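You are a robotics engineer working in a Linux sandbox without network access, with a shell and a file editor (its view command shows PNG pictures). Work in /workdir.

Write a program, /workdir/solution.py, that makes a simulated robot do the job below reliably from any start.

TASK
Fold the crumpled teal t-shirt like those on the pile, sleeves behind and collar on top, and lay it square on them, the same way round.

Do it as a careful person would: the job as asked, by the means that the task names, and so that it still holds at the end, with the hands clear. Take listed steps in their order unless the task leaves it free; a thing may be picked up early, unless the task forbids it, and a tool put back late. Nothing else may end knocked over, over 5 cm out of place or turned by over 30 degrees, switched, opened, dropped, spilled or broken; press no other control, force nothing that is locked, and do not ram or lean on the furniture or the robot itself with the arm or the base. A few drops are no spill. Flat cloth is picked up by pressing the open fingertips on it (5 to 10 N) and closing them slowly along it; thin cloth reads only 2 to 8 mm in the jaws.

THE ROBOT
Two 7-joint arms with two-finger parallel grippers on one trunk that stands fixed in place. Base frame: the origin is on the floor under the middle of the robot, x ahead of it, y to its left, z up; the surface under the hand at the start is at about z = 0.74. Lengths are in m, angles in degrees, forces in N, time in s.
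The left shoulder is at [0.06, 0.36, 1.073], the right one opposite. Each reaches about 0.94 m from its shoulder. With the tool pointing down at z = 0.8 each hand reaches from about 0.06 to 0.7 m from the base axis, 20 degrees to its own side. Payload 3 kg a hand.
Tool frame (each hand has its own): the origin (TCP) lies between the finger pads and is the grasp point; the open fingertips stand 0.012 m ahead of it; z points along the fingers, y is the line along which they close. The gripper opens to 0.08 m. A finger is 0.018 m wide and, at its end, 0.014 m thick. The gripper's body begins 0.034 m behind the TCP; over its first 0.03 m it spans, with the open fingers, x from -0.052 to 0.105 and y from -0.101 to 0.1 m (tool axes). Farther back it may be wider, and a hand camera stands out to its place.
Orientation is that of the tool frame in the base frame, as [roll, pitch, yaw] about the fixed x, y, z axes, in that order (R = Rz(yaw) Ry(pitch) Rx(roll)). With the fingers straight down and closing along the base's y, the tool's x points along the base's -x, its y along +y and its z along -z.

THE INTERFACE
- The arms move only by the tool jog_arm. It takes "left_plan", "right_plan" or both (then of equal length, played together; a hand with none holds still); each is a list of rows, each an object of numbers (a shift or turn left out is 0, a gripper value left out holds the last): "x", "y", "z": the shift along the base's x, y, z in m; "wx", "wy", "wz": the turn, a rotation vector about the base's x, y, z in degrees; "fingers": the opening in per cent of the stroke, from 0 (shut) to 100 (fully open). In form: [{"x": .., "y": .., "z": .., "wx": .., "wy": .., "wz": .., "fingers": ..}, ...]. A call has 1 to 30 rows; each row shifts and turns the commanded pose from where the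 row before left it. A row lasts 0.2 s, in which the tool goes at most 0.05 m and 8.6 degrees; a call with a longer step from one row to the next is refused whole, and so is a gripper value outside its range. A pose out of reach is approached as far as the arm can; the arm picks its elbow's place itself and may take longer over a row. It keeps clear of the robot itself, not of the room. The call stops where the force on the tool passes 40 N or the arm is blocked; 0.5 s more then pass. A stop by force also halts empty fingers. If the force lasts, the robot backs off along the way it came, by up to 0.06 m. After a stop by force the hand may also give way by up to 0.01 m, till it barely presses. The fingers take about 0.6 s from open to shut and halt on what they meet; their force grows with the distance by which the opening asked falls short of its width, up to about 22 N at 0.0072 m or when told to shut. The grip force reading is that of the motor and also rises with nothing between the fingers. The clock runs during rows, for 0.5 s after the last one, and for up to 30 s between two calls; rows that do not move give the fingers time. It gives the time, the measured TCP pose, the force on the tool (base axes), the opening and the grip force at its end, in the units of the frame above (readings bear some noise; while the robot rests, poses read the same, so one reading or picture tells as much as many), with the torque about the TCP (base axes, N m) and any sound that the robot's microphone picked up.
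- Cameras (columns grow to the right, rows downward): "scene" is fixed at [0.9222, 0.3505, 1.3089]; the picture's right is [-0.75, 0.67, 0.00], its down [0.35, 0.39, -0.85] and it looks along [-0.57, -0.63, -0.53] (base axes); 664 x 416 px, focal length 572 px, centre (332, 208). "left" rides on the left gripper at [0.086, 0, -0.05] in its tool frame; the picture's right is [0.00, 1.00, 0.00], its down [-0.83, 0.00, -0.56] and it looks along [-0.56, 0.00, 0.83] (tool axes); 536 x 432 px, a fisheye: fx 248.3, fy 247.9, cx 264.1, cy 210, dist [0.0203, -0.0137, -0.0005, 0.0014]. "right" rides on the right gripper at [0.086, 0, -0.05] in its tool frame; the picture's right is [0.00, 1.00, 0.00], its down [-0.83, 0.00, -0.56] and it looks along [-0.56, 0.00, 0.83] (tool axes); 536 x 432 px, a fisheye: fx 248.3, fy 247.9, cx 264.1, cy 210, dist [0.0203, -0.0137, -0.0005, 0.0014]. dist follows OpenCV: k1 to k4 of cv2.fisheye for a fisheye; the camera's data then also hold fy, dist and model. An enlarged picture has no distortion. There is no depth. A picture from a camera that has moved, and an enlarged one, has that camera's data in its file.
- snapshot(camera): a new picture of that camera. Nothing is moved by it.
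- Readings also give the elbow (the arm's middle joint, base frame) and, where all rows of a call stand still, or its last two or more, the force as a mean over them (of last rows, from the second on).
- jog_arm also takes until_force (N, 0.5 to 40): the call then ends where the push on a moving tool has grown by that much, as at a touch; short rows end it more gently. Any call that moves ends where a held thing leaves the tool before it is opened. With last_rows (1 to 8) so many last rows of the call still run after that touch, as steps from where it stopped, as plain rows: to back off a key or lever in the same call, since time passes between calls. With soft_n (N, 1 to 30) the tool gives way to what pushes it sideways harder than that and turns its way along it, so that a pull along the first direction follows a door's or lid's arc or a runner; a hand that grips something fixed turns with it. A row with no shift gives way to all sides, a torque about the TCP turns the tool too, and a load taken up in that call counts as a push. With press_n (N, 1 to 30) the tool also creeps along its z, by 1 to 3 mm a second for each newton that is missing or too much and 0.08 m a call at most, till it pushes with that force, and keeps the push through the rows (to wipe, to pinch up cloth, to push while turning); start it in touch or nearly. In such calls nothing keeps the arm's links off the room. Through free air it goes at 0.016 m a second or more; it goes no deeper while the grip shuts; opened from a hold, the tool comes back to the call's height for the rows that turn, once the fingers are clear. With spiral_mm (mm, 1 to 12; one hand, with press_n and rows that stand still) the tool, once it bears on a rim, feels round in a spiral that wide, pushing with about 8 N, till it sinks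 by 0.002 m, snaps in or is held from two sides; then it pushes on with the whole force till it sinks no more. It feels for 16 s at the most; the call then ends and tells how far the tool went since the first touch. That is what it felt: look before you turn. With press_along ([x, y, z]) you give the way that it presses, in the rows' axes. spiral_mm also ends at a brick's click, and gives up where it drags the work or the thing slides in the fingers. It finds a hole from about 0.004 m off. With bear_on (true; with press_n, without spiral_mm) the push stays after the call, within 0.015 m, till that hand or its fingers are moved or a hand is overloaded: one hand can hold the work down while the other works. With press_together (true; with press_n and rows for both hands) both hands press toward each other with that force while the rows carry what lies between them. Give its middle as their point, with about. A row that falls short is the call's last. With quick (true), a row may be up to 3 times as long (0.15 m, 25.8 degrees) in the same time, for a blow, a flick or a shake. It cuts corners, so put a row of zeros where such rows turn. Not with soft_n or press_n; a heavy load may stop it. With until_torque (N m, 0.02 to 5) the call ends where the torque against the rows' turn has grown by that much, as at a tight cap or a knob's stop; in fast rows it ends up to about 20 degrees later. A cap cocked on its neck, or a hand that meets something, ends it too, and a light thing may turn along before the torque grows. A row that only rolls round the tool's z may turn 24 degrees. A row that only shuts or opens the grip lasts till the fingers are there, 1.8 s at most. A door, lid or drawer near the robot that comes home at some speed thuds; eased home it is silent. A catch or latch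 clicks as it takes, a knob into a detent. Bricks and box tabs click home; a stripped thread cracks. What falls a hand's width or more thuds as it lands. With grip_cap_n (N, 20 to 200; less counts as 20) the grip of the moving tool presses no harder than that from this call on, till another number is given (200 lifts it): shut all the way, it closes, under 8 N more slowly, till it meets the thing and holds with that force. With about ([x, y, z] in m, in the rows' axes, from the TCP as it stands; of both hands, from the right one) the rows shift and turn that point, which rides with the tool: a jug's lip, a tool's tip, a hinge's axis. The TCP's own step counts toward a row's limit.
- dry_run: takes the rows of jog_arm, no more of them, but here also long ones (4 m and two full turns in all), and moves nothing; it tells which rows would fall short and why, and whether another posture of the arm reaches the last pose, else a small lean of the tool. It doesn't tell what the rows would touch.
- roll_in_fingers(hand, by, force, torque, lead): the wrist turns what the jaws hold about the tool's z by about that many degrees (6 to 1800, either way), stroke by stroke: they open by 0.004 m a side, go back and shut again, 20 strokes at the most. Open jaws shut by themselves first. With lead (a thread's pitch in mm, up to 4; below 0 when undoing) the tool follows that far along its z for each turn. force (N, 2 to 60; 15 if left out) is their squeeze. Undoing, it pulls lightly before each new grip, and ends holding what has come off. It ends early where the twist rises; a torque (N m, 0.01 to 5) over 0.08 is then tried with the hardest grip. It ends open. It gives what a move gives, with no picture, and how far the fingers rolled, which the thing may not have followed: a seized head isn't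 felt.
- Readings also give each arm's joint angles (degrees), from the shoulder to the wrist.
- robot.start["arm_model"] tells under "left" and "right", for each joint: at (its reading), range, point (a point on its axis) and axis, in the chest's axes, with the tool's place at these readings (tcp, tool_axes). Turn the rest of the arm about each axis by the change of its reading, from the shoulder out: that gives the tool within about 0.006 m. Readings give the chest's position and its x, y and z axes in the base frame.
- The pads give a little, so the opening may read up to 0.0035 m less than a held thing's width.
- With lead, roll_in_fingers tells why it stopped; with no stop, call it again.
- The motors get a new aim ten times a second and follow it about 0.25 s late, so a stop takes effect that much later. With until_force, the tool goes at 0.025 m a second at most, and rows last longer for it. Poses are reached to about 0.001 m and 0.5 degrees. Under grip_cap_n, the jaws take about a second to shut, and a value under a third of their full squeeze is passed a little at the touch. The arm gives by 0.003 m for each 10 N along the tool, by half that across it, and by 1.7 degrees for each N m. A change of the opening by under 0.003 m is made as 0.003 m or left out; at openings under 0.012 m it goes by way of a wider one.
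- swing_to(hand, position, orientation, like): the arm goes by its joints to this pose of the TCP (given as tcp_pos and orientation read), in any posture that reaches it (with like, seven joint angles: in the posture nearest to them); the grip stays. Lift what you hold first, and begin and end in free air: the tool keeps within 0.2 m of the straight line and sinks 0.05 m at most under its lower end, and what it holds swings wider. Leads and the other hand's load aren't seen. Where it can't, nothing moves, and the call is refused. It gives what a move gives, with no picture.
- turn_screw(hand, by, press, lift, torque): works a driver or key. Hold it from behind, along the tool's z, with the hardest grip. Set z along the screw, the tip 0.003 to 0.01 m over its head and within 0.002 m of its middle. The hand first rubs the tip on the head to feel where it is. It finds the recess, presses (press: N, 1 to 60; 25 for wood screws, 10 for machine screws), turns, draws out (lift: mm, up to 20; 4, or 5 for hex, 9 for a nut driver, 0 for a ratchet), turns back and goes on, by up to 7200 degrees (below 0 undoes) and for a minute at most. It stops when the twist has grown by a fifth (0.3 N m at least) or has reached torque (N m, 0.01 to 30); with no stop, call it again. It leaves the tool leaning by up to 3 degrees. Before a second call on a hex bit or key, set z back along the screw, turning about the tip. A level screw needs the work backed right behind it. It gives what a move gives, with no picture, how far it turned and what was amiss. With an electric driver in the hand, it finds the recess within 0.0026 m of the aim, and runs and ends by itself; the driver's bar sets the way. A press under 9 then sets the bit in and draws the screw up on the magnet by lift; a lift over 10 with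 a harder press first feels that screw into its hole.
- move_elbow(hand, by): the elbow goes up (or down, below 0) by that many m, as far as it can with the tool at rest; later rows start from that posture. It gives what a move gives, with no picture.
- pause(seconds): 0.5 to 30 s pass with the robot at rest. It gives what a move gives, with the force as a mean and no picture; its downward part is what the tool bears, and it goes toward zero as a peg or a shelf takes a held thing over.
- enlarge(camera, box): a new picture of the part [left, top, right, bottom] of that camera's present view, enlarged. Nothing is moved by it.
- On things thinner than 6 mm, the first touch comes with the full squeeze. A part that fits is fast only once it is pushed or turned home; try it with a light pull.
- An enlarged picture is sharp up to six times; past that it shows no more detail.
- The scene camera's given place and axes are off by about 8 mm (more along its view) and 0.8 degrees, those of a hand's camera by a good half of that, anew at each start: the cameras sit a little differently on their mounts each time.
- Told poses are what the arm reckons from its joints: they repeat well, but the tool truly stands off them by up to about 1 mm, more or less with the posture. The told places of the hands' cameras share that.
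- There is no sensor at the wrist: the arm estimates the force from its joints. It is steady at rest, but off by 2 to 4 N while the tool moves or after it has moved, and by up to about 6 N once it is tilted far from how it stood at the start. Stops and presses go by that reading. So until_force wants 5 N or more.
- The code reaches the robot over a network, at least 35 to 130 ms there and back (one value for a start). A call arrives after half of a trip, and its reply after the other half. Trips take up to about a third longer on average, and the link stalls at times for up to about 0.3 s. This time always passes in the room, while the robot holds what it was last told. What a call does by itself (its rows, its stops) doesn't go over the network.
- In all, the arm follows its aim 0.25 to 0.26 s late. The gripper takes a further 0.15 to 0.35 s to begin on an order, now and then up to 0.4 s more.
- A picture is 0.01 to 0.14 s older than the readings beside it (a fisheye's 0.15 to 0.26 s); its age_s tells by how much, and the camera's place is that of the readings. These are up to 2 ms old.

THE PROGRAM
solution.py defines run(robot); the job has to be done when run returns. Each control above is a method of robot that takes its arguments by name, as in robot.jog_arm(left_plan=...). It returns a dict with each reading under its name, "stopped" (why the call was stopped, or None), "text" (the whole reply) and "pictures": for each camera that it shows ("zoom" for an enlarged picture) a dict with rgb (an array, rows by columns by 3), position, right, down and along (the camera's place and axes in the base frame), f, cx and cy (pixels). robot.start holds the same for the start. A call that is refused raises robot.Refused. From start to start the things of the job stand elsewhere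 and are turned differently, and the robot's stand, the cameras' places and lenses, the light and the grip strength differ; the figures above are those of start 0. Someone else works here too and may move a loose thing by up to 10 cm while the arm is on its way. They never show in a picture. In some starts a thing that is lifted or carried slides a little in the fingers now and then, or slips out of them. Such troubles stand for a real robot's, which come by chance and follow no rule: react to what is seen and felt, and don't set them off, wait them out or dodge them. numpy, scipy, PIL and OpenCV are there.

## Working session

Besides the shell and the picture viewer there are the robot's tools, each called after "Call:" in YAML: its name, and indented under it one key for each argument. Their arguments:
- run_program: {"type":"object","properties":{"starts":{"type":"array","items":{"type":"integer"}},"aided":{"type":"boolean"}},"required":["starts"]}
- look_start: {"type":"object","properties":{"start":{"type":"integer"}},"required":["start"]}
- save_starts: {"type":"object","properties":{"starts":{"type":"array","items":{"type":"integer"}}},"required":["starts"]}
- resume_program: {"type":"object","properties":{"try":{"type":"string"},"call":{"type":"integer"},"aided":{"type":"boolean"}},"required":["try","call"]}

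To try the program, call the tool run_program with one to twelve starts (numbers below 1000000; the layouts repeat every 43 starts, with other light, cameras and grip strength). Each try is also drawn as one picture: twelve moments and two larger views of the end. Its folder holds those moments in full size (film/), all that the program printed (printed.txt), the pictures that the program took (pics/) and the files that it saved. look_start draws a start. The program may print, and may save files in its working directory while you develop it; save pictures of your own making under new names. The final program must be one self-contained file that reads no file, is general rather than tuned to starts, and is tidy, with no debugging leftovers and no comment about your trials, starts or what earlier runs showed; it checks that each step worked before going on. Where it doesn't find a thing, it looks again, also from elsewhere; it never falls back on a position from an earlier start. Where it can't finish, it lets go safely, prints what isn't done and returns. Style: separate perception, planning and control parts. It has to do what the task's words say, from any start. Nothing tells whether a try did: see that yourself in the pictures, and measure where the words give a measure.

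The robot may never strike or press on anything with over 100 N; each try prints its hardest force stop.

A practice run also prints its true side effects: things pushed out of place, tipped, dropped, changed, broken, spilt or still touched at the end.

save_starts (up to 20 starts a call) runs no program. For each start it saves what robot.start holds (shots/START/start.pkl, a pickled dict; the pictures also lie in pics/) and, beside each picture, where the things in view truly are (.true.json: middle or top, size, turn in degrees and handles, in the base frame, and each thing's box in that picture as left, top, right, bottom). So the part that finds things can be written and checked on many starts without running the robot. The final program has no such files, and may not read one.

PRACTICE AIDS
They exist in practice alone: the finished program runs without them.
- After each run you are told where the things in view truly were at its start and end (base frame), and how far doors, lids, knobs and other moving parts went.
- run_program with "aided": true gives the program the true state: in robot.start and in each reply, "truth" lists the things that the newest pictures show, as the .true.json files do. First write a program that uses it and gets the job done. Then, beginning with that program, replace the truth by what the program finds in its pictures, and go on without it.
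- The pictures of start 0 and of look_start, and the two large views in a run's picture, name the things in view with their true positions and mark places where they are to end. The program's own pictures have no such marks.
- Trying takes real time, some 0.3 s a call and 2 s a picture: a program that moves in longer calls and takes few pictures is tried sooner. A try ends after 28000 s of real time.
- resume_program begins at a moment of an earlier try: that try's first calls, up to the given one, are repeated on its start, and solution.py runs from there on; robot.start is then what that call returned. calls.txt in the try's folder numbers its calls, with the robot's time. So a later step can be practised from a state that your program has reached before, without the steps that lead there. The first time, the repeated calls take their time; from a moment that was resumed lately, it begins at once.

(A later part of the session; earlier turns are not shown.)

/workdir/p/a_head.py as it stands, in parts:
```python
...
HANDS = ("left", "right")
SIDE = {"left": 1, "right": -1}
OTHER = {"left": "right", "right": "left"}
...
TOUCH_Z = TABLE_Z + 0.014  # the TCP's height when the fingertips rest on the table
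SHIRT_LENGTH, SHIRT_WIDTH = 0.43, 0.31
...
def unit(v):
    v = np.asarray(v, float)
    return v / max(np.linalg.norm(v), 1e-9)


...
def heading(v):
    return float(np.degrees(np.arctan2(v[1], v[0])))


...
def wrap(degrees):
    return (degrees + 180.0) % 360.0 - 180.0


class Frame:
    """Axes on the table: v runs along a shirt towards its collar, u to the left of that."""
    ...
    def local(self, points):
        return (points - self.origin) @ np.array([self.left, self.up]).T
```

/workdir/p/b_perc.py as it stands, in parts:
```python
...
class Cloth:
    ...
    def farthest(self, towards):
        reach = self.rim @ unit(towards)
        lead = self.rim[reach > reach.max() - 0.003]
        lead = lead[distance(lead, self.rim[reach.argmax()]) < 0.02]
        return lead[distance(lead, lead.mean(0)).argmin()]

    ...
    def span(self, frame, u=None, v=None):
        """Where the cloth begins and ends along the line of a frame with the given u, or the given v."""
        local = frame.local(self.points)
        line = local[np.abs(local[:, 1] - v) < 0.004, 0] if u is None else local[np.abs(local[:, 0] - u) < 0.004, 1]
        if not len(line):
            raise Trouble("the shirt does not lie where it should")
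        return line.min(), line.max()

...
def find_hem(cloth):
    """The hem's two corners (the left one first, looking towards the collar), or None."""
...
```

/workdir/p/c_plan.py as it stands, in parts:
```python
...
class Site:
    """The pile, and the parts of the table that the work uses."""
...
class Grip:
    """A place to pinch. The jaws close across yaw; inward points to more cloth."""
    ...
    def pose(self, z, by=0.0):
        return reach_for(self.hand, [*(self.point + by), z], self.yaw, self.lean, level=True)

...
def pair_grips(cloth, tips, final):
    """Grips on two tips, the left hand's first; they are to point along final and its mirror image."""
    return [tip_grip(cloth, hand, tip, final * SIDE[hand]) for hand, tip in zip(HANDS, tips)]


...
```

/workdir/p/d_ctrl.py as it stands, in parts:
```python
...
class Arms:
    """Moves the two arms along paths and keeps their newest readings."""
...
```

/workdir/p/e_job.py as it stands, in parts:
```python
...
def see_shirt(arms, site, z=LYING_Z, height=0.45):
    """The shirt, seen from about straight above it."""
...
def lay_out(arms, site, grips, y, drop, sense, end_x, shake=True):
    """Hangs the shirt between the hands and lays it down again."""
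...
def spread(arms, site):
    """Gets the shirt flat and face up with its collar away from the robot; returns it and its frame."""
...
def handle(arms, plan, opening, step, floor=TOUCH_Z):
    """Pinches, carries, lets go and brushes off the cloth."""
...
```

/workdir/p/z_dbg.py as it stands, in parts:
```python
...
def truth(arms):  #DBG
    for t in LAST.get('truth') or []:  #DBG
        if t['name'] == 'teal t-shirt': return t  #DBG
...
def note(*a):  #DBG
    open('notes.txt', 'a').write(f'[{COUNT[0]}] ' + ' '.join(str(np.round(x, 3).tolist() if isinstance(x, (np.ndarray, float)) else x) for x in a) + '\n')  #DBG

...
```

```bash
cd /workdir; cat p/c_plan.py
```

```text
# ------------------------------------------------------------------ planning
# A pose is [x, y, z, yaw, lean x, lean y]: the fingers point down, turned by
# yaw, and then lean by so many degrees towards the base's x and y.
# A path is a list of {hand: pose}.

SHOULDER = {hand: np.array([0.06, 0.36 * SIDE[hand], 1.073]) for hand in HANDS}
ARM_SPAN, WRIST_OFFSET, HAND_LENGTH = (0.235, 0.708), 0.088, 0.207
FINGERS_DOWN = Rotation.from_euler("y", 180, degrees=True)


def rotation(pose):
    lean = Rotation.from_rotvec([pose[5], -pose[4], 0], degrees=True)
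    return lean * Rotation.from_euler("z", pose[3], degrees=True) * FINGERS_DOWN


def pose_of(hand, position, orientation):
    turn = Rotation.from_euler("xyz", orientation, degrees=True)
    fingers = turn.apply([0, 0, 1])
    lean = unit(fingers[:2]) * np.degrees(np.arccos(np.clip(-fingers[2], -1, 1)))
    upright = Rotation.from_rotvec([-lean[1], lean[0], 0], degrees=True) * turn
    middle = -45.0 * SIDE[hand]
    yaw = middle + wrap(heading(upright.apply([0, 1, 0])) - 90 - middle)
    return np.array([*position, yaw, *lean])


def overreach(hand, pose):
    """1 if a pose is too far for the arm, -1 if it is too near its shoulder, else 0."""
    fingers = rotation(pose).apply([0, 0, 1])
    arm = pose[:3] - HAND_LENGTH * fingers - SHOULDER[hand]
    along = arm @ fingers
    span = np.hypot(along, np.linalg.norm(arm - along * fingers) - WRIST_OFFSET)
    return int(span > ARM_SPAN[1]) - int(span < ARM_SPAN[0])


def reach_for(hand, point, yaw, lean=(0, 0), level=False):
    """The pose that reaches a point with the least extra lean; with level, both fingertips stay equally high."""
    pose = np.array([*point, yaw, *lean], float)
    away = unit((pose[:3] - SHOULDER[hand])[:2])
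    if level and abs(away @ direction(yaw)) > 0.5:
        away = direction(yaw) * np.sign(away @ direction(yaw))
    away *= overreach(hand, pose)
    while overreach(hand, pose) and np.linalg.norm(pose[4:]) < 48:
        pose[4:] += 2 * away
    return pose


def clears_table(pose):
    """Whether the gripper's body stays above fingertips that rest on the table."""
    corners = [[x, y, -0.046] for x in (-0.035, 0.105) for y in (-0.04, 0.04)] + \
              [[x, y, -0.046] for x in (-0.035, 0.035) for y in (-0.1, 0.1)]
    return rotation(pose).apply(corners)[:, 2].min() > 0.004


def yaw_margin(hand, point, yaw):
    """Degrees left to the wrist's stop."""
    middle = heading(np.asarray(point)[:2] - SHOULDER[hand][:2]) - 45 * SIDE[hand]
    return min(164 - abs(yaw - middle), 175 - abs(yaw + 45 * SIDE[hand]))


def posture(model, hand, pose, swivel):
    """Joint angles for a pose with the elbow turned outward by swivel, but not sticking out to the side."""
    rest, points, axes = (np.array(model[key]) for key in ("at", "point", "axis"))
    chest = np.array([0, 0, SHOULDER[hand][2]])
    limit = max(abs(SHOULDER[hand][1]), SIDE[hand] * pose[1] - 0.15)

    def misfit(joints):
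        turn, shift = Rotation.identity(), chest
        for k, angle in enumerate(joints - rest):
            if k == 3:
                elbow = turn.apply(points[k]) + shift
            turned = turn * Rotation.from_rotvec(axes[k] * angle, degrees=True)
            turn, shift = turned, shift + turn.apply(points[k]) - turned.apply(points[k])
        tool = turn * Rotation.from_matrix(np.transpose(model["tool_axes"]))
        outside = max(SIDE[hand] * elbow[1] - limit, 0)
        return [*1000 * (turn.apply(model["tcp"]) + shift - pose[:3]),
                *5 * (tool * rotation(pose).inv()).as_rotvec(degrees=True), 200 * outside, 0.03 * (joints[2] - swivel)]

    low, high = np.array(model["range"]).T
    inward = -SIDE[hand] * heading(pose[:3] - SHOULDER[hand])
    guess = np.clip([inward, 10, 0, 110, 0, 70, inward + SIDE[hand] * pose[3]], low + 1, high - 1)
    return optimize.least_squares(misfit, guess, bounds=(low, high), max_nfev=60).x


def look_pose(point, height, yaw):
    """Pose of the right hand with its camera over a point and looking nearly straight down."""
    pose = np.array([0, 0, 0, yaw, *(-20 * direction(yaw))], float)
    camera = np.array([*(point + 0.02 * direction(yaw)), TABLE_Z + height])
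    pose[:3] = camera - rotation(pose).apply([0.086, 0, -0.05])
    while overreach("right", pose):
        pose[:2] -= 0.01 * overreach("right", pose) * unit((pose[:3] - SHOULDER["right"])[:2])
    return pose


class Site:
    """The pile, and the parts of the table that the work uses."""

    def __init__(self, pile, size, top, edge):
        self.pile, self.size, self.top = pile, size, top
        self.home = None  # where the pile belongs, while it stands elsewhere
        self.edge = edge
        self.near_x = max(edge + 0.03, 0.44)
        self.hem_x = max(edge + 0.025, min(pile.origin[0] - 0.055, 0.45))
        self.clear_y = pile.origin[1] + size[1] / 2 + 0.04
        self.shirt = np.array([pile.origin[0], self.clear_y + 0.15])  # where to look for it

    def suits(self, frame):
        """Whether a flat shirt with this frame lies where it can be folded."""
        return abs(frame.yaw) < 7 and abs(frame.origin[1]) < 0.04 and abs(frame.origin[0] - self.hem_x) < 0.025


class Grip:
    """A place to pinch. The jaws close across yaw; inward points to more cloth."""

    def __init__(self, hand, point, yaw, inward, lean=(0, 0), turn=0.0):
        self.hand, self.point, self.yaw, self.inward, self.lean = hand, point, yaw, inward, lean
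        self.turn = turn  # how far the hand turns once the cloth hangs

    def pose(self, z, by=0.0):
        return reach_for(self.hand, [*(self.point + by), z], self.yaw, self.lean, level=True)

    def reachable(self):
        pose = self.pose(TOUCH_Z)
        return not overreach(self.hand, pose) and clears_table(pose)


def tip_grip(cloth, hand, tip, final):
    """The grip on a tip of the cloth that is to point along the heading final once it hangs."""
    outward, _ = cloth.tip(tip)
    turn = wrap(final - heading(outward))
    grips = [Grip(hand, tip - 0.012 * outward, heading(outward) + 90 * k, -outward, turn=turn) for k in range(-5, 6, 2)]

    def merit(grip):
        margin = min(yaw_margin(hand, tip, grip.yaw), yaw_margin(hand, [0.5, 0.15 * SIDE[hand]], grip.yaw + turn))
        return min(margin, 5), grip.reachable(), margin

    return max(grips, key=merit)


def pair_grips(cloth, tips, final):
    """Grips on two tips, the left hand's first; they are to point along final and its mirror image."""
    return [tip_grip(cloth, hand, tip, final * SIDE[hand]) for hand, tip in zip(HANDS, tips)]


def can_take(grips):
    """Whether the hands reach a pair of grips without crossing."""
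    return all(grip.reachable() for grip in grips) and unit(grips[0].point - grips[1].point)[1] > -0.45


def hanging_grip(cloth, first=None):
    """The grip by which the right hand hangs the shirt: a given tip, else the sharpest on its own side."""
    rim = cloth.rim[::3]
    rim = sorted(rim, key=lambda p: cloth.tip(p)[1] + (p[1] < cloth.middle[1]), reverse=True)
    for tip in ([] if first is None else [first]) + rim:
        grip = tip_grip(cloth, "right", tip, 90)
        if grip.reachable():
            return grip
    raise Trouble("the shirt is out of reach")


def apex_pair(cloth):
    """Of a shirt folded along its diagonal: two neighbouring corners, and whether they are the hem's."""
    left, right = cloth.farthest([0, 1]), cloth.farthest([0, -1])
    apex = cloth.farthest([1, 0])
    for pair in ((left, apex), (apex, right)):
        if abs(distance(*pair) - SHIRT_WIDTH) < 0.04 and cloth.off_rim(*pair) < 0.022:
            return pair, True
    if distance(apex, right) > distance(apex, left):
        return (cloth.farthest([1, 0.4]), right), False
    return (left, cloth.farthest([1, -0.4])), False


def trailing_paths(site, grip):
    """Two paths: hang the shirt from one hand, then trail it out to the left."""
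    x, y, yaw = site.near_x + 0.1, site.clear_y, grip.yaw + grip.turn
    lift = [grip.pose(TOUCH_Z + 0.2, [0, 0.03]), reach_for(grip.hand, [x, y + 0.1, TABLE_Z + 0.54], grip.yaw)]
    lay = [reach_for(grip.hand, [x, y + aside, TABLE_Z + up], yaw) for aside, up in ((0.1, 0.54), (0, 0.48), (0.5, 0.025))]
    return [{grip.hand: pose} for pose in lift], [{grip.hand: pose} for pose in lay]


def laying_paths(site, grips, y, drop, sense, end_x):
    """Two paths: hang the shirt between the hands, then lay it down moving along sense * x to end_x."""
    left, right = (grip.point for grip in grips)
    half = (distance(left, right) - 0.01) / 2

    def held(middle, z, share=1.0):
        across = direction(90 + (1 - share) * wrap(heading(left - right) - 90))
        return {g.hand: reach_for(g.hand, [*(middle + SIDE[g.hand] * half * across), z], g.yaw + share * g.turn)
                for g in grips}

    start, middle = (left + right) / 2, np.array([site.near_x + 0.13, y])
    lift = [held(start + (middle - start) * t, TOUCH_Z + 0.08 + drop * t, t) for t in (0, 0.33, 0.67, 1)]
    high, x = TABLE_Z + drop + 0.03, max(end_x - sense * (drop + 0.04), site.edge + 0.01)
    while any(overreach(hand, pose) or np.linalg.norm(pose[4:]) > 44 for hand, pose in held([x, y], high).items()):
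        x += 0.005 * np.sign(middle[0] - x)
    line = np.linspace([x, y, high], [end_x, y, TOUCH_Z + 0.006], 5)
    return lift, [held(p[:2], p[2]) for p in line]


def side_fold(cloth, frame, far, widths):
    """Grips and paths that fold one side under, along a line with these half widths at hem and shoulder."""
    near, inward = OTHER[far], -SIDE[far] * frame.left
    u_hem, u_shoulder = SIDE[far] * np.asarray(widths)
    shoulder = frame.at(u_shoulder, cloth.span(frame, u=0.93 * u_shoulder)[1] - 0.014)
    hem = frame.at(u_hem, cloth.span(frame, u=u_hem)[0] + 0.013)
    grips = [Grip(far, shoulder, frame.yaw - 180 * SIDE[far], -frame.up), Grip(near, hem, frame.yaw, frame.up)]
    lifts = {far: 0.125, near: 0.175 - widths[0]}

    def at(aside, up, share=0.0, rise=0.0):
        return {g.hand: g.pose(TOUCH_Z + up + rise * lifts[g.hand], (aside + share * lifts[g.hand]) * inward) for g in grips}

    fold = [at(0, 0, 0.375, 0.5), at(0, 0, 0.75, 1), at(OVER, 0, 0.95, 1), at(0.02, 0.022), at(0.006, 0.008)]
    return grips, fold, [at(-0.015, 0.018), at(-0.02, 0.11)]


def hem_fold(cloth, frame, length):
    """Grips and paths that fold the lower part of a strip under and leave this length on top."""
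    v = frame.local(cloth.rim)[:, 1].max() - length
    drop = v - cloth.span(frame, u=0)[0] + 0.005
    grips = [Grip(hand, frame.at(u - 0.032 * SIDE[hand], v), frame.yaw - 90 * SIDE[hand], -SIDE[hand] * frame.left,
                  lean=-14 * SIDE[hand] * frame.left) for hand, u in zip(HANDS, cloth.span(frame, v=v)[::-1])]

    def at(ahead, up):
        return {g.hand: g.pose(TOUCH_Z + up, ahead * frame.up) for g in grips}

    fold = [at(0.375 * drop, 0.45 * drop), at(0.75 * drop, 0.9 * drop), at(drop, drop), at(0.5 * drop, 0.52 * drop),
            at(0.02, 0.04), at(0, 0.012)]
    return grips, fold, [at(-0.02, 0.022), at(-0.025, 0.11)]


def stacking(site, cloth):
    """Grips and paths that draw the packet by its fold onto the pile in front of it."""
    frame, size = cloth.box()
    pile, rise = site.pile, site.top - TABLE_Z
    spots = {}
    for hand in HANDS:
        u = SIDE[hand] * (size[1] / 2 - 0.028)
        spots[hand] = u, cloth.span(frame, u=u)[0] + 0.016
    grips = [Grip(hand, frame.at(*spots[hand]), frame.yaw - 90 * SIDE[hand], frame.up, lean=-10 * SIDE[hand] * frame.left)
             for hand in HANDS]

    def at(share, up, back=0.0):
        poses = {g.hand: g.pose(TOUCH_Z + up, share * (pile.at(*spots[g.hand]) - g.point) - back * pile.up) for g in grips}
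        return {hand: pose + [0, 0, 0, share * (pile.yaw - frame.yaw), 0, 0] for hand, pose in poses.items()}

    hang = size[0] - 0.015
    carry = [at(0, 0.1), at(0.12, rise + hang), at(0.56, rise + 0.57 * hang), at(0.95, rise + 0.035), at(1, rise + 0.012)]
    return grips, carry, [at(1, rise + 0.022, 0.02), at(1, rise + 0.11, 0.025)]


def pushing_paths(site, towards, by, loaded):
    """The hand that can push the pile farthest; its paths down beside the pile, forward and away; how far it gets."""
    touch = site.pile.origin - towards * (np.abs(towards) @ site.size / 2 + (0.013 if loaded else 0.009))
    lean = 20 * towards * loaded
    yaw = wrap(heading(towards) + (0 if loaded else 180))
    low = TOUCH_Z + 0.004

    def at(hand, ahead, z):
        turns = max((yaw - 360, yaw, yaw + 360), key=lambda y: yaw_margin(hand, touch, y))
        return reach_for(hand, [*(touch + ahead * towards), z], turns, lean, level=True)

    def range_of(hand):
        for ahead in np.arange(-0.02, by + 0.01, 0.01):
            pose = at(hand, ahead, low)
            if overreach(hand, pose) or not 14 * loaded - 15 <= pose[4:] @ towards - 15 * loaded <= 8:
                return ahead - 0.01
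        return by

    hand = max(("right", "left"), key=range_of)
    by = range_of(hand)
    if by <= 0:
        raise Trouble("the pile is out of reach")
    legs = ([(-0.02, 0.14), (-0.02, 0.06)], [(-0.02, 0)], [(by / 2, 0), (by, 0)], [(by - 0.02, 0.005), (by - 0.02, 0.14)])
    return hand, [[{hand: at(hand, ahead, low + up)} for ahead, up in leg] for leg in legs], by
```

```bash
cd /workdir; cat p/d_ctrl.py p/e_job.py p/z_dbg.py
```

```text
# ------------------------------------------------------------------- control

ROW_KEYS = ("x", "y", "z", "wx", "wy", "wz")
FULLY_OPEN = 0.08
PARK = {hand: np.array([0.36, 0.06 + 0.36 * SIDE[hand], 1.1, -45 * SIDE[hand], 0, 0]) for hand in HANDS}


class Arms:
    """Moves the two arms along paths and keeps their newest readings."""

    def __init__(self, robot):
        self.robot = robot
        self.state = robot.start
        self.mount_error = np.zeros(6)

    def pose(self, hand):
        return pose_of(hand, self.state[hand + "_tcp_pos"], self.state[hand + "_orientation"])

    def holds(self, hand):
        return 0.0004 < self.state[hand + "_grip_width"] < 0.015

    def jog(self, plans, **options):
        self.state = self.robot.jog_arm(**{hand + "_plan": rows for hand, rows in plans.items()}, **options)
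        log(self, options)  #DBG
        if self.state["stopped"] and "until_force" not in options:
            raise Trouble(self.state["stopped"])

    def follow(self, path, step=0.045, opening=None, **options):
        """Takes the hands along a path in rows of at most step."""
        here = {hand: self.pose(hand) for hand in path[0]}
        plans = {hand: [] for hand in here}
        for goals in path:
            moves = {hand: goals[hand] - here[hand] for hand in here}
            count = max(int(np.ceil(max(np.linalg.norm(m[:3]) / step, np.linalg.norm(m[3:]) / 8.3, 1)))
                        for m in moves.values())
            for hand, move in moves.items():
                for _ in range(count):
                    after = here[hand] + move / count
                    turn = (rotation(after) * rotation(here[hand]).inv()).as_rotvec(degrees=True)
                    row = dict(zip(ROW_KEYS, map(float, [*move[:3] / count, *turn])))
                    plans[hand].append(row if opening is None else dict(row, fingers=100 * opening / FULLY_OPEN))
                    here[hand] = after
        for first in range(0, len(plans[hand]), 30):
            self.jog({hand: rows[first:first + 30] for hand, rows in plans.items()}, **options)
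            if self.state["stopped"]:
                return
        for hand, goal in here.items():
            if distance(self.pose(hand)[:3], goal[:3]) > 0.015:
                raise Trouble(f"the {hand} arm fell short")

    def open(self, hands, opening):
        self.jog({hand: [{"fingers": 100 * opening / FULLY_OPEN}] for hand in hands})

    def rise(self, hands, z):
        poses = {hand: self.pose(hand) for hand in hands}
        self.follow([{hand: reach_for(hand, [*p[:2], max(z, p[2])], p[3], p[4:]) for hand, p in poses.items()}])

    def travel(self, hand, pose, swivel=0):
        """Swings an arm through free air into a posture that keeps its elbow off the room and the other arm."""
        joints = posture(self.robot.start["arm_model"][hand], hand, pose, swivel)
        try:
            self.state = self.robot.swing_to(hand=hand, position=pose[:3].tolist(), like=joints.tolist(),
                                             orientation=rotation(pose).as_euler("xyz", degrees=True).tolist())
        except self.robot.Refused:
            self.follow([{hand: pose}])
        log(self, f'swing {hand} {joints.round().tolist()} ' + str(np.round(self.state[hand + "_joint angles"]).tolist()))  #DBG
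        if self.state["stopped"]:
            raise Trouble(self.state["stopped"])

    def park(self, hand):
        if distance(self.pose(hand)[:3], PARK[hand][:3]) > 0.02:
            self.travel(hand, PARK[hand])

    def pinch(self, grips, opening, floor=TOUCH_Z, swivel=0):
        """Presses the open fingertips on the cloth and closes them; after a miss, tries further in."""
        mark(*[g.point for g in grips])  #DBG
        order = sorted(grips, key=lambda grip: grip.point[0] + 0.1 * (grip.hand == "right"), reverse=True)
        if order[0].hand == "left":
            self.park("right")
        for grip in order:
            self.travel(grip.hand, grip.pose(floor + 0.13), swivel)
        self.follow([{grip.hand: grip.pose(floor + 0.04) for grip in grips}], step=0.025, opening=opening)
        for depth in (0, 0.008, 0.016):
            self.follow([{grip.hand: grip.pose(floor + 0.007, depth * grip.inward) for grip in grips}], until_force=12)
            self.jog({grip.hand: [{}] * 4 + [{"fingers": 0}] for grip in grips}, press_n=7)
            note('  pinch', {g.hand: (self.pose(g.hand).round(3).tolist(), self.state[g.hand + "_grip_width"]) for g in grips})  #DBG
            grips = [grip for grip in grips if not self.holds(grip.hand)]
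            if not grips:
                return
            self.follow([{grip.hand: grip.pose(floor + 0.025) for grip in grips}], opening=opening)
        raise Trouble("the fingers caught no cloth")

    def shake(self, axis, stroke=0.14):
        steps = [stroke / 2, -stroke, stroke, -stroke, stroke, -stroke / 2]
        self.jog({hand: [{axis: step} for step in steps] for hand in HANDS}, quick=True)

    def let_go(self, floor=TOUCH_Z):
        """Lowers what the hands still hold, opens them and takes them away."""
        holding = [hand for hand in HANDS if self.holds(hand)]
        poses = {hand: self.pose(hand) for hand in holding}
        if any(pose[2] > floor + 0.1 for pose in poses.values()):
            self.follow([{hand: reach_for(hand, [*p[:2], floor + 0.1], p[3]) for hand, p in poses.items()}])
        self.open(HANDS, 0.03)
        self.rise(HANDS, floor + 0.13)
        for hand in sorted(HANDS, key=lambda hand: self.pose(hand)[0]):
            self.park(hand)

    def look(self, point, height=0.45, yaw=175):
        """A picture from above a point, taken by the right hand's camera."""
        for hand in ("right", "left") if self.pose("left")[0] > self.pose("right")[0] + 0.15 else ("left",):
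            self.park(hand)
        self.travel("right", look_pose(np.asarray(point), height, yaw))
        self.open(["right"], FULLY_OPEN)
        reply = self.robot.snapshot(camera="right")
        picture = remounted(reply["pictures"]["right"], self.mount_error)
        keep(None, dict(reply, pictures={'right': dict(picture, centre=np.round(point, 2))}), 'right')  #DBG
        return picture


# ------------------------------------------------------------------- the job

VIEWPOINTS = ((0.58, -0.4), (0.58, -0.1), (0.58, 0.15), (0.45, -0.6))
LYING_Z = TABLE_Z + 0.01   # the height of the outline of a spread shirt,
FOLDED_Z = TABLE_Z + 0.025  # of a folded one or the pile,
STACK_Z = TABLE_Z + 0.045   # and of a folded one on the pile


def survey(arms):
    """Finds the pile and the table's edge, and calibrates the camera on the pile's print."""
    for point in VIEWPOINTS:
        pile = find_folded(arms.look(point, 0.5), STACK_Z, point, 0.45)
        if pile is None:
            continue
        pictures, pixels = [], []
        for aside, height, yaw in ((0, 0.45, 175), (0.2, 0.42, 175), (0.2, 0.42, 0), (0, 0.42, 0)):
            picture = arms.look(pile.middle + [0, aside], height, yaw)
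            seen = find_folded(picture, STACK_Z, pile.middle, 0.06)
            if seen is not None:
                pictures.append(picture)
                pixels.append(project(picture, np.array([*seen.print_middle, STACK_Z])))
        if len(pictures) < 3:
            continue
        error, print_middle, misfit = calibrate(pictures, pixels, [*pile.print_middle, STACK_Z])
        pictures = [remounted(picture, error) for picture in pictures]
        pile = find_folded(pictures[0], FOLDED_Z, pile.middle, 0.06)
        if pile is None or misfit > 2:
            continue
        frame, size = pile.box()
        edges = [front_edge(picture, frame.at(u, -size[0] / 2 - 0.04)) for picture in pictures[:2] for u in (0, 0.15, 0.3)]
        edges = [edge for edge in edges if edge is not None]
        note('cal', len(pictures), error * 1000, print_middle, misfit, 'pile', frame.origin, frame.yaw, size, 'edges', np.array(edges))  #DBG
        if edges:
            arms.mount_error = error
            return Site(frame, size, print_middle[2], float(np.median(edges)))
    raise Trouble("the pile was not found")


def see_shirt(arms, site, z=LYING_Z, height=0.45):
    """The shirt, seen from about straight above it."""
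    points = [site.shirt, *VIEWPOINTS]
    for _ in range(len(points) + 2):
        point = points.pop(0)
        picture = arms.look(point, height)
        if site.home is None:
            pile = find_folded(picture, FOLDED_Z, site.pile.origin, 0.13)
            if pile is not None and distance(pile.box()[0].origin, site.pile.origin) > 0.03:
                site.pile = pile.box()[0]
        found = find_cloths(picture, z, footprint(picture, z, site.pile, site.size + 0.02, site.top))
        if found:
            site.shirt = found[0].middle
            if distance(site.shirt, point) < 0.1:
                return found[0]
            points.insert(0, site.shirt)
        if not points:
            break
    raise Trouble("the shirt was not found")


def see_pile(arms, site, z, hidden=None):
    """The pile, with whatever lies on it."""
    for aside in (0, 0.12, -0.08):
        pile = find_folded(arms.look(site.pile.origin + [0, aside], 0.42), z, site.pile.origin, 0.16, hidden)
        if pile is not None:
            return pile
    raise Trouble("the pile was not found again")


def trail_out(arms, site, grip, floor=TOUCH_Z):
    """Hangs the shirt from one hand and lays it out lengthwise: its far end is then a corner."""
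    arms.pinch([grip], 0.034, floor)
    lift, lay = trailing_paths(site, grip)
    arms.follow(lift)
    arms.travel(grip.hand, lay[0][grip.hand])
    arms.follow(lay[1:])
    arms.open([grip.hand], 0.022)
    arms.rise([grip.hand], TOUCH_Z + 0.11)
    site.shirt = np.array([site.near_x + 0.1, site.clear_y + 0.28])


def lay_out(arms, site, grips, y, drop, sense, end_x, shake=True):
    """Hangs the shirt between the hands and lays it down again."""
    if not can_take(grips):
        raise Trouble("the hands cannot take these corners")
    lift, lay = laying_paths(site, grips, y, drop, sense, end_x)
    arms.pinch(grips, 0.028)
    arms.follow(lift)
    for axis in "zx" if shake else "":
        arms.shake(axis)
    arms.follow(lay[:1])
    arms.follow(lay[1:])
    arms.open(HANDS, 0.022)
    arms.rise(HANDS, TOUCH_Z + 0.11)
    site.shirt = np.array([end_x - sense * drop / 2, y])


def lay_by_hem(arms, site, grips):
    lay_out(arms, site, grips, 0, SHIRT_LENGTH, -1, site.hem_x + 0.01)


def spread(arms, site):
    """Gets the shirt flat and face up with its collar away from the robot; returns it and its frame."""
    state, hem_tries = "heap", 0
    for _ in range(16):
        cloth = see_shirt(arms, site)
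        hem = find_hem(cloth)
        frame = flat_frame(cloth, hem) if hem and cloth.printed else None
        if frame and site.suits(frame):
            return cloth, frame
        y = min(site.clear_y + 0.325, 0)
        note('spread', state, 'hem', hem and np.array(hem), 'printed', cloth.printed, 'area', cloth.area)  #DBG
        try:
            if hem:
                face_down = not cloth.printed and cloth.area > 0.9 * SHIRT_LENGTH * SHIRT_WIDTH
                corners = hem[::-1] if face_down else hem
                grips = pair_grips(cloth, corners, 135)
                if can_take(grips) and hem_tries < 3:
                    state, hem_tries = "heap", hem_tries + 1
                    lay_by_hem(arms, site, grips)
                else:
                    state, hem_tries = "long", 0
                    trail_out(arms, site, hanging_grip(cloth, corners[0]))
            elif state == "heap":
                state, hem_tries = "long", 0
                trail_out(arms, site, hanging_grip(cloth))
            elif state == "long":
                state = "triangle"
                grips = pair_grips(cloth, (cloth.farthest([0, 1]), cloth.farthest([0, -1])), 90)
                lay_out(arms, site, grips, y, 0.27, -1, site.near_x + 0.04, shake=False)
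            else:
                state = "heap"
                corners, is_hem = apex_pair(cloth)
                if is_hem:
                    lay_by_hem(arms, site, pair_grips(cloth, corners, 135))
                else:
                    lay_out(arms, site, pair_grips(cloth, corners, 90), y, 0.32, 1, site.near_x + 0.34)
        except Trouble as trouble:
            print(f"Spreading the shirt again: {trouble}.")
            note('trouble', trouble)  #DBG
            state = "heap"
            arms.let_go()
    raise Trouble("the shirt would not lie flat")


def handle(arms, plan, opening, step, floor=TOUCH_Z):
    """Pinches, carries, lets go and brushes off the cloth."""
    grips, carry, leave = plan
    arms.pinch(grips, opening, floor, swivel=35)
    arms.follow(carry, step=step)
    arms.open(HANDS, 0.016)
    arms.follow(leave)


def fold(arms, site, cloth, frame):
    """Folds both sides and then the lower half under; returns the packet."""
    widths = site.size[1] / 2 - np.array(WID)
    for far in ("right", "left"):
        handle(arms, side_fold(cloth, frame, far, widths), 0.028, 0.025)
        before, cloth = cloth, see_shirt(arms, site)
        note('  own', [frame.local(np.array(c[:2])).round(3).tolist() for c in (truth(arms) or {}).get('own_corners', [])])  #DBG
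        frame = Frame(frame.at(frame.local(cloth.print_middle)[0] - frame.local(before.print_middle)[0], 0), frame.yaw)
        sides = np.array([cloth.span(frame, v=v) for v in np.linspace(0.04, 0.36, 5)])
        note('sides', sides.T, 'moved', cloth.print_middle - before.print_middle)  #DBG
        if not cloth.printed or np.abs(np.abs(sides[:, int(far == "left")]) - site.size[1] / 2).max() > 0.035:
            raise Trouble(f"the {far} side did not fold under")
    handle(arms, hem_fold(cloth, frame, site.size[0] + 0.006), 0.032, 0.025)
    site.shirt = frame.at(0, SHIRT_LENGTH - site.size[0] / 2)
    packet = see_shirt(arms, site, FOLDED_Z, 0.4)
    frame, size = packet.box()
    note('  own', [frame.local(np.array(c[:2])).round(3).tolist() for c in (truth(arms) or {}).get('own_corners', [])], (truth(arms) or {}).get('top_z'), np.array([packet.span(frame, v=v) for v in (-0.09, -0.04, 0.01, 0.06)]).T)  #DBG
    note('packet', frame.origin, frame.yaw, size, packet.area / size.prod(), frame.local(packet.print_middle))  #DBG
    if not packet.printed or np.abs(size - site.size).max() > 0.025:
        raise Trouble("the packet is not neat")
    return packet


def slide_pile(arms, site, goal, axes, loaded, hidden=None):
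    """Pushes the pile to a goal, along one axis after the other."""
    for axis in axes:
        towards = np.eye(2)[axis] * np.sign((goal - site.pile.origin)[axis])
        for _ in range(3):
            by = (goal - site.pile.origin) @ towards
            if by < 0.01:
                break
            hand, (approach, lower, push, leave), by = pushing_paths(site, towards, by, loaded)
            if hand == "left":
                arms.park("right")
            arms.travel(hand, approach[0][hand])
            arms.follow(approach[1:], opening=FULLY_OPEN)
            arms.follow(lower, until_force=12)
            if not arms.state["stopped"]:
                arms.follow(push, step=0.015)
                site.pile = Frame(site.pile.origin + by * towards, site.pile.yaw)
            arms.follow(leave if not arms.state["stopped"] else approach[:1])
            site.pile = see_pile(arms, site, STACK_Z if loaded else FOLDED_Z, hidden).box()[0]
            note('pushed', towards, by, site.pile.origin, site.pile.yaw)  #DBG
    if distance(site.pile.origin, goal) > 0.04:
        raise Trouble("the pile did not slide where it should")


def stack(arms, site, packet):
    """Fetches the pile to the packet and draws the packet onto it."""
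    frame, size = packet.box()
    site.pile = see_pile(arms, site, FOLDED_Z).box()[0]
    site.home = site.pile
    goal = frame.at(0, -(size[0] + site.size[0]) / 2 - 0.035)
    goal[0] = min(goal[0], site.pile.origin[0])
    slide_pile(arms, site, goal, (0, 1), False, morph(packet.mask, cv2.MORPH_DILATE, 0.014))
    site.shirt = packet.middle
    packet = see_shirt(arms, site, FOLDED_Z, 0.4)
    handle(arms, stacking(site, packet), 0.04, 0.02)
    top = see_pile(arms, site, STACK_Z)
    frame, size = top.box()
    note('  truth', [(site.pile.local(np.array(t['centre'][:2])).round(3).tolist(), [site.pile.local(np.array(c[:2])).round(3).tolist() for c in t.get('corners', [])], t.get('top_z')) for t in LAST.get('truth') or [] if 'shirt' in t['name']])  #DBG
    note('stacked', site.pile.local(frame.origin), frame.yaw - site.pile.yaw, size, site.pile.local(top.print_middle))  #DBG


def run(robot):
    arms = Arms(robot)
    site = survey(arms)
    packet = fold(arms, site, *spread(arms, site))
    stack(arms, site, packet)
    slide_pile(arms, site, site.home.origin, (1, 0), True)
    arms.let_go()
T0 = time.time(); COUNT = [0]  #DBG
def log(arms, options):  #DBG
    l = arms.state  #DBG
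    open('log.txt', 'a').write(f"t={l['time']} wall={time.time()-T0:.0f} {options} stop={l['stopped']} " + ' '.join(f"{h[0]}:{arms.pose(h).round(3).tolist()} w={l[h+'_grip_width']} g={l[h+'_finger_force']} E={np.round(l[h+'_elbow'],2).tolist()} q3={l[h+'_joint angles'][2]}" for h in HANDS) + ' ' + ' | '.join(x for x in l['text'].split('\n') if not x.startswith(('time', 'left_', 'right_', 'chest', 'left joints', 'right joints')))[:300] + '\n')  #DBG
def keep(name, reply, cam):  #DBG
    COUNT[0] += name is None; LAST.update(reply)  #DBG
    pickle.dump(dict(reply['pictures'][cam], truth=reply.get('truth')), open(f'{name or COUNT[0]}.pkl', 'wb'))  #DBG
def side_shot(arms, name):  #DBG
    keep(name, arms.robot.snapshot(camera='scene'), 'scene')  #DBG
def truth(arms):  #DBG
    for t in LAST.get('truth') or []:  #DBG
        if t['name'] == 'teal t-shirt': return t  #DBG
def mark(*marks):  #DBG
    name = f'{COUNT[0]}.marks'  #DBG
    old = pickle.load(open(name, 'rb')) if name in MARKED else []  #DBG
    MARKED.add(name); pickle.dump(old + [np.array(m) for m in marks], open(name, 'wb'))  #DBG
MARKED = set(); LAST = {}  #DBG
def note(*a):  #DBG
    open('notes.txt', 'a').write(f'[{COUNT[0]}] ' + ' '.join(str(np.round(x, 3).tolist() if isinstance(x, (np.ndarray, float)) else x) for x in a) + '\n')  #DBG

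_run = run  #DBG
def run(robot):  #DBG
    try: (globals().get('main') or _run)(robot)  #DBG
    except Exception as e:  #DBG
        import traceback; note(traceback.format_exc()); print(repr(e)[:100])  #DBG
```

```bash
cd /workdir; cat exp_t.py exp_d.py; cat v.sh build.sh; cat tools/m.py; ls; ls runs | tail -20
```

```text
def main(robot):
    arms = Arms(robot); arms.mount_error = np.array([4.804, 0.979, 0.188, 0.099, -1.741, 1.51]) / 1000
    site = Site(Frame([0.599, -0.396], 1.1), np.array([0.225, 0.187]), 0.786, 0.365)
    site.shirt = np.array([0.68, 0])
    packet = fold(arms, site, *spread(arms, site))
    if FULL:
        stack(arms, site, packet)
        slide_pile(arms, site, site.home.origin, (1, 0), True)
        arms.let_go()
def half_fold(cloth, frame, length):
    v = frame.local(cloth.rim)[:, 1].max() - length
    drop = v - cloth.span(frame, u=0)[0] + 0.005
    grips = [Grip(hand, frame.at(u - 0.016 * SIDE[hand], v), frame.yaw - 90 * SIDE[hand], -SIDE[hand] * frame.left) for hand, u in zip(HANDS, cloth.span(frame, v=v)[::-1])]
    def at(ahead, up): return {g.hand: g.pose(TOUCH_Z + up, ahead * frame.up) for g in grips}
    fold = [at(0.375 * drop, 0.45 * drop), at(0.75 * drop, 0.9 * drop), at(drop + 0.02, drop), at(0.5 * drop, 0.5 * drop), at(0.02, 0.03), at(0, 0.01)]
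    return grips, fold, [at(-0.02, 0.022), at(-0.025, 0.11)]
def stacking2(site, cloth, frame):
    pile, rise = site.pile, site.top - TABLE_Z
    lo = np.mean([cloth.span(frame, u=u)[0] for u in (-0.1, 0, 0.1)]); hi = frame.local(cloth.rim)[:, 1].max()
    frame = Frame(frame.at(np.mean(cloth.span(frame, v=lo + 0.03)), (lo + hi) / 2), frame.yaw)
    spots = {hand: (SIDE[hand] * 0.11, cloth.span(frame, u=SIDE[hand] * 0.11)[0] + 0.014) for hand in HANDS}
    note('half', frame.origin, hi - lo, frame.local(cloth.print_middle), spots)
    grips = [Grip(hand, frame.at(*spots[hand]), frame.yaw - 90 * SIDE[hand], frame.up) for hand in HANDS]
    def at(share, up, back=0.0):
        poses = {g.hand: g.pose(TOUCH_Z + up, share * (pile.at(*spots[g.hand]) - g.point) - back * pile.up) for g in grips}
        return {hand: pose + [0, 0, 0, share * (pile.yaw - frame.yaw), 0, 0] for hand, pose in poses.items()}
    hang = hi - lo - 0.015
    carry = [at(0, 0.1), at(0.12, rise + hang), at(0.56, rise + 0.57 * hang), at(0.95, rise + 0.03), at(1, rise + 0.008)]
    return grips, carry, [at(1, rise + 0.018, 0.02), at(1, rise + 0.11, 0.025)]
def tuck(site, cloth, side, u_grip, u_lay, lifts, over):
    frame = site.pile; floor = site.top + 0.012
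    far = 'left' if side < 0 else 'right'; near = OTHER[far]; inward = -side * frame.left
    lo, hi = cloth.span(frame, u=side * u_grip)
    grips = [Grip(far, frame.at(side * u_grip, hi - 0.016), frame.yaw - 180 * SIDE[far], -frame.up, lean=-6 * frame.up), Grip(near, frame.at(side * u_grip, lo + 0.016), frame.yaw, frame.up, lean=6 * frame.up)]
    lifts = dict(zip((far, near), lifts))
    def at(aside, up, share=0.0, rise=0.0):
        return {g.hand: g.pose(floor + up + rise * lifts[g.hand], (aside + share * lifts[g.hand]) * inward) for g in grips}
    e = u_grip - u_lay
    return grips, [at(0, 0, 0.375, 0.5), at(0, 0, 0.75, 1), at(over, 0, 0.95, 1), at(e + 0.02, 0.03), at(e, 0.014)], [at(e - 0.02, 0.024), at(e - 0.025, 0.11)]
def top_cloth(arms, site):
    return find_cloths(arms.look(site.pile.origin, 0.42), STACK_Z)[0]
def report(arms, site, c):
    f = site.pile
    note('  truth', [(f.local(np.array(t['centre'][:2])).round(3).tolist(), [f.local(np.array(c[:2])).round(3).tolist() for c in t.get('corners', [])], [f.local(np.array(c[:2])).round(3).tolist() for c in t.get('own_corners', [])], t.get('top_z')) for t in LAST.get('truth') or [] if 'shirt' in t['name']])
    note('spans', np.array([c.span(f, v=v) for v in (-0.09, -0.04, 0.01, 0.06)]).T, np.array([c.span(f, u=u) for u in (-0.07, 0, 0.07)]).T, f.local(c.print_middle))
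def main(robot):
    arms = Arms(robot); arms.mount_error = np.array([4.804, 0.979, 0.188, 0.099, -1.741, 1.51]) / 1000
    site = Site(Frame([0.599, -0.396], 1.1), np.array([0.225, 0.187]), 0.786, 0.365)
    site.shirt = np.array([0.68, 0])
    cloth, frame = spread(arms, site)
    handle(arms, half_fold(cloth, frame, site.size[0] + 0.006), 0.028, 0.025)
    site.shirt = frame.at(0, 0.32); cloth = see_shirt(arms, site)
    site.home = site.pile
    goal = frame.at(0, cloth.span(frame, u=0)[0] - site.size[0] / 2 - 0.035)
    slide_pile(arms, site, goal, (0, 1), False, morph(cloth.mask, cv2.MORPH_DILATE, 0.014))
    handle(arms, stacking2(site, cloth, frame), 0.034, 0.02)
    c = top_cloth(arms, site); report(arms, site, c); note(site.pile.origin, site.pile.yaw)
    for side in (-1, 1):
        handle(arms, tuck(site, c, side, 0.078, 0.08, (0.125, 0.095), 0.03), 0.026, 0.025, site.top + 0.012)
        c = top_cloth(arms, site); report(arms, site, c)
sh build.sh $1; shift
for kv in "$@"; do sed -i "s/\b${kv%%=*}\b/${kv#*=}/g" solution.py; done
cat p/a_head.py p/b_perc.py p/c_plan.py p/d_ctrl.py p/e_job.py p/z_dbg.py $1 > solution.py && python3 -m py_compile solution.py
import sys,pickle,glob,cv2,numpy as np,os
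sys.path.insert(0,'tools')
from geo import *
# m.py run[:s1,s2] size name... : montage; names with a leading @ are drawn as top views round the shirt; rows = starts
run,_,only=sys.argv[1].partition(':')
runs=sorted(glob.glob(f'runs/{int(run):03d}_*'),key=lambda r:int(r.split('start')[1]))
if only: runs=[r for r in runs if r.split('start')[1] in only.split(',')]
S=int(sys.argv[2]);ims=[];HALF=float(os.environ.get('HALF',0.3))
def teal(v):
    r,g,b=v.astype(float).transpose(2,0,1); return (g-r>0.22*g+2)&(b-r>0.15*b)&(b<1.35*g)
for r in runs:
    for n in sys.argv[3:]:
        fs=sorted(glob.glob(f'{r}/{n.lstrip("@^")}.pkl'),key=os.path.getmtime) or [None]
        for f in fs:
            im=np.zeros((S,S,3),np.uint8)
            if f:
                pic=pickle.load(open(f,'rb'))
                if n[0] in '@^':
                    z=0.745 if n[0]=='@' else 0.795
                    t=[t for t in (pic.get('truth') or []) if t['name']=='teal t-shirt']
                    c=pic.get('centre') if pic.get('centre') is not None else np.round(t[0]['centre'],2) if t else np.round(pic['position'],2)
                    x1,y1=c[0]+HALF,c[1]+HALF; res=2*HALF/S
                    a=top(pic,z,x1-2*HALF,x1,y1-2*HALF,y1,res)[:S,:S,::-1]
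                    im[:a.shape[0],:a.shape[1]]=np.clip(a*(225/max(np.percentile(a.max(2),90),60)),0,255)
                    px=lambda p:(int((y1-p[1])/res),int((x1-p[0])/res))
                    if t and not os.environ.get('NOT'):
                        for k,p in enumerate(t[0]['own_corners']+[t[0]['neck']]):
                            q=px(p); cv2.circle(im,q,2,(0,0,255),1); cv2.putText(im,['H0','H1','S1','S0','N'][k],(q[0]+4,q[1]),0,0.35,(0,0,255),1)
                    mk=f[:-4]+'.marks'
                    if os.path.exists(mk):
                        for m in pickle.load(open(mk,'rb')):
                            m=np.array(m,float).reshape(-1,2)
                            if len(m)==1: cv2.drawMarker(im,px(m[0]),(0,255,255),cv2.MARKER_CROSS,8)
                            else: cv2.polylines(im,[np.array([px(q) for q in m])],len(m)>2,(255,0,255),1)
                else:
                    a=pic['rgb'][:,:,::-1]; k=S/max(a.shape[:2]); a=cv2.resize(a,None,fx=k,fy=k,interpolation=cv2.INTER_AREA)[:S,:S]
                    im[:a.shape[0],:a.shape[1]]=np.clip(a*1.3,0,255)
            cv2.putText(im,r.split('start')[1]+' '+(os.path.basename(f)[:-4] if f else ''),(4,14),0,0.5,(255,0,0),1); ims.append(im)
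n=int(os.environ.get('COLS',min(len(ims),1980//S)))
while len(ims)%n: ims.append(ims[0]*0)
cv2.imwrite('view/a.png',np.vstack([np.hstack(ims[i:i+n]) for i in range(0,len(ims),n)]))
__pycache__
build.sh
exp.py
exp0.py
exp_d.py
exp_full.py
exp_t.py
p
p_old
pics
runs
shots
solution.py
src
start0
tools
v.sh
view
028_start2
029_start2
030_start2
031_start2
032_start2
033_start2
034_start10
035_start2
036_start2
037_start0
037_start10
037_start13
037_start2
037_start20
037_start27
037_start35
037_start5
038_start5
039_start5
040_start5
```

View /workdir/start0/pics/000_scene.png

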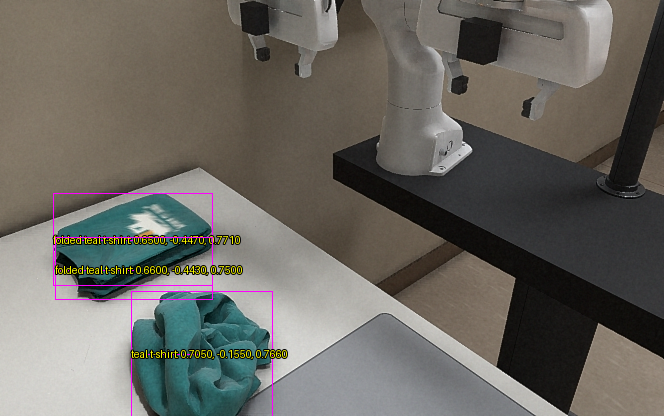

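```bash
cd /workdir; ls runs/039_start5 runs/040_start5; cat runs/039_start5/notes.txt | cut -c1-400; COLS=4 python3 tools/m.py 39 380 @1 @2 @3 @4
```

```text
runs/039_start5:
1.marks
1.pkl
10.pkl
2.marks
2.pkl
3.marks
3.pkl
4.pkl
5.pkl
6.pkl
7.pkl
8.marks
8.pkl
9.pkl
calls.txt
film
film.png
log.txt
notes.txt
pics
printed.txt
solution.py

runs/040_start5:
1.marks
1.pkl
2.pkl
3.pkl
4.marks
4.pkl
5.marks
5.pkl
6.marks
6.pkl
7.pkl
calls.txt
film
film.png
log.txt
notes.txt
pics
printed.txt
solution.py
[1]   flat (True, np.True_, np.True_, np.True_, np.True_) [[0.05, 0.426], [-0.05, 0.424]] [0.009, 0.274] [0.31, 0.312, 0.314, 0.312] 0.207 -0.189 [0.455, -0.007] 1.199
[1]   pinch {'right': ([0.85, -0.086, 0.756, 181.0, 16.198, 0.283], 0.0031), 'left': ([0.459, -0.099, 0.755, 1.3, 0.007, -0.3], 0.0029)}
[2]   own [[0.152, -0.003], [-0.035, 0.003], [-0.018, 0.342], [0.157, 0.291]]
[2] sides [[-0.083, -0.082, -0.082, -0.082, -0.083], [0.159, 0.16, 0.162, 0.212, 0.181]] moved [0.005, -0.009]
[2]   pinch {'left': ([0.858, 0.08, 0.757, -178.682, 20.292, 0.563], 0.0031), 'right': ([0.456, 0.076, 0.755, 1.2, 0.398, 0.108], 0.0026)}
[3]   own [[0.045, 0.003], [-0.025, 0.009], [-0.008, 0.342], [0.077, 0.327]]
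[3] sides [[-0.085, -0.085, -0.087, -0.086, -0.084], [0.093, 0.087, 0.084, 0.082, 0.086]] moved [0.004, 0.003]
[3]   pinch {'left': ([0.653, 0.04, 0.756, -88.888, 0.366, -13.796], 0.0057), 'right': ([0.654, -0.062, 0.756, 91.075, -0.067, 14.001], 0.0039)}
[4]   own [[0.057, 0.068], [-0.073, 0.068], [0.01, 0.062], [0.076, 0.052]] 0.785 [[-0.076, -0.09, -0.098, -0.102], [0.094, 0.098, 0.1, 0.102]]
[4] packet [0.752, -0.02] 0.0 [0.23, 0.206] 0.87 [0.021, -0.038]
[6] pushed [-1.0, -0.0] 0.11 [0.483, -0.399] 2.337
[7] pushed [0.0, 1.0] 0.379 [0.487, -0.017] 1.736
[8]   pinch {'left': ([0.659, 0.054, 0.758, -90.183, 0.166, -10.001], 0.0068), 'right': ([0.667, -0.093, 0.757, 89.755, 0.539, 10.298], 0.0039)}
[9]   truth [([0.009, -0.015], [[0.094, -0.12], [-0.083, -0.109], [-0.108, 0.067], [0.106, 0.072]], 0.822), ([-0.001, 0.0], [], None), ([-0.005, 0.009], [], None)]
[9] stacked [-0.0, -0.009] -1.736 [0.242, 0.224] [0.023, -0.052]
[10] pushed [-0.0, -1.0] 0.38 [0.477, -0.394] 0.0
[10] Traceback (most recent call last):
  File "solution.py", line 879, in run
    try: (globals().get('main') or _run)(robot)  #DBG
         ~~~~~~~~~~~~~~~~~~~~~~~~~~~~~~~^^^^^^^
  File "solution.py", line 889, in main
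    slide_pile(arms, site, site.home.origin, (1, 0), True)
    ~~~~~~~~~~^^^^^^^^^^^^^^^^^^^^^^^^^^^^^^^^^^^^^^^^^^^^
  File "solution.py", line 824, in slide_pile
    arms.follow(push, step=0.015)
    ~~~~~~~~~~~^^^^^^^^^^^^^^^^^^
  File "solution.py", line 559, in follow
    self.jog({hand: rows[first:first + 30] for hand, rows in plans.items()}, **options)
    ~~~~~~~~^^^^^^^^^^^^^^^^^^^^^^^^^^^^^^^^^^^^^^^^^^^^^^^^^^^^^^^^^^^^^^^^^^^^^^^^^^^
  File "solution.py", line 541, in jog
    raise Trouble(self.state["stopped"])
<run_path>.Trouble: stopped in row 1 (right hand): the arm was blocked (forearm on something outside); the commanded pose is now the measured one
```

View /workdir/view/a.png

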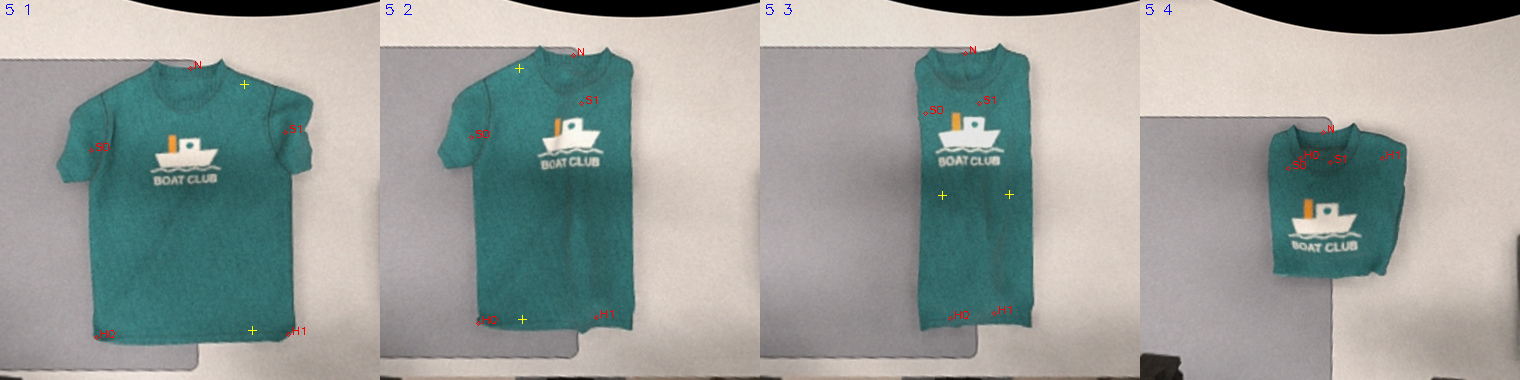

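```bash
cd /workdir; cat > exp_b.py <<'EOF'
def over_fold(cloth, frame, side, half):
    """frame.up points at the robot; side is the hand on that side."""
    far, near = side, OTHER[side]
    out = -SIDE[side] * frame.left
    s = -SIDE[side]
    u_hem = s * max(s * np.array(cloth.span(frame, v=0.025))) - s * 0.008
    hem = frame.at(u_hem, cloth.span(frame, u=u_hem - s * 0.008)[0] + 0.016)
    d = unit(0.75 * out + 0.66 * frame.up)
    sleeve = cloth.farthest(d) - 0.012 * d
    grips = [Grip(far, hem, frame.yaw - 180 - 180 * SIDE[far], -out), Grip(near, sleeve, wrap(frame.yaw - 180), -d)]
    grips[0].yaw = wrap(frame.yaw - 180) - 180 * SIDE[far]
    flaps = {g.hand: s * frame.local(g.point)[0] - half for g in grips}
    note('flaps', flaps, [g.point for g in grips])
    def at(share, rise, up=0.0):
        return {g.hand: g.pose(TOUCH_Z + up + rise * flaps[g.hand], -share * flaps[g.hand] * out) for g in grips}
    carry = [at(0.3, 0.5, 0.005), at(1, 0.8, 0.005), at(1.6, 0.5, 0.01), at(2, 0, 0.012)]
    return grips, carry, [at(2.2, 0, 0.025), at(2.2, 0, 0.11)]
def main(robot):
    arms = Arms(robot); arms.mount_error = np.array([4.804, 0.979, 0.188, 0.099, -1.741, 1.51]) / 1000
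    site = Site(Frame([0.599, -0.396], 1.1), np.array([0.225, 0.187]), 0.786, 0.365)
    site.shirt = np.array([0.68, 0])
    cloth, frame = spread(arms, site)
    lay_out(arms, site, pair_grips(cloth, find_hem(cloth), 90), 0, SHIRT_LENGTH, 1, 0.85)
    cloth = see_shirt(arms, site)
    hem = find_hem(cloth); note('hem', np.array(hem))
    frame = Frame((hem[0] + hem[1]) / 2, heading(hem[0] - hem[1]) - 90)
    note(frame.origin, frame.yaw)
    for side in HANDS:
        handle(arms, over_fold(cloth, frame, side, 0.086), 0.028, 0.025)
        cloth = see_shirt(arms, site)
        note('sides', np.array([cloth.span(frame, v=v) for v in np.linspace(0.03, 0.39, 7)]).T)
        note('  own', [frame.local(np.array(c[:2])).round(3).tolist() for c in (truth(arms) or {}).get('own_corners', [])])
EOF
sh v.sh exp_b.py OVER=0.035 WID=0
```

```text
(no output)
```

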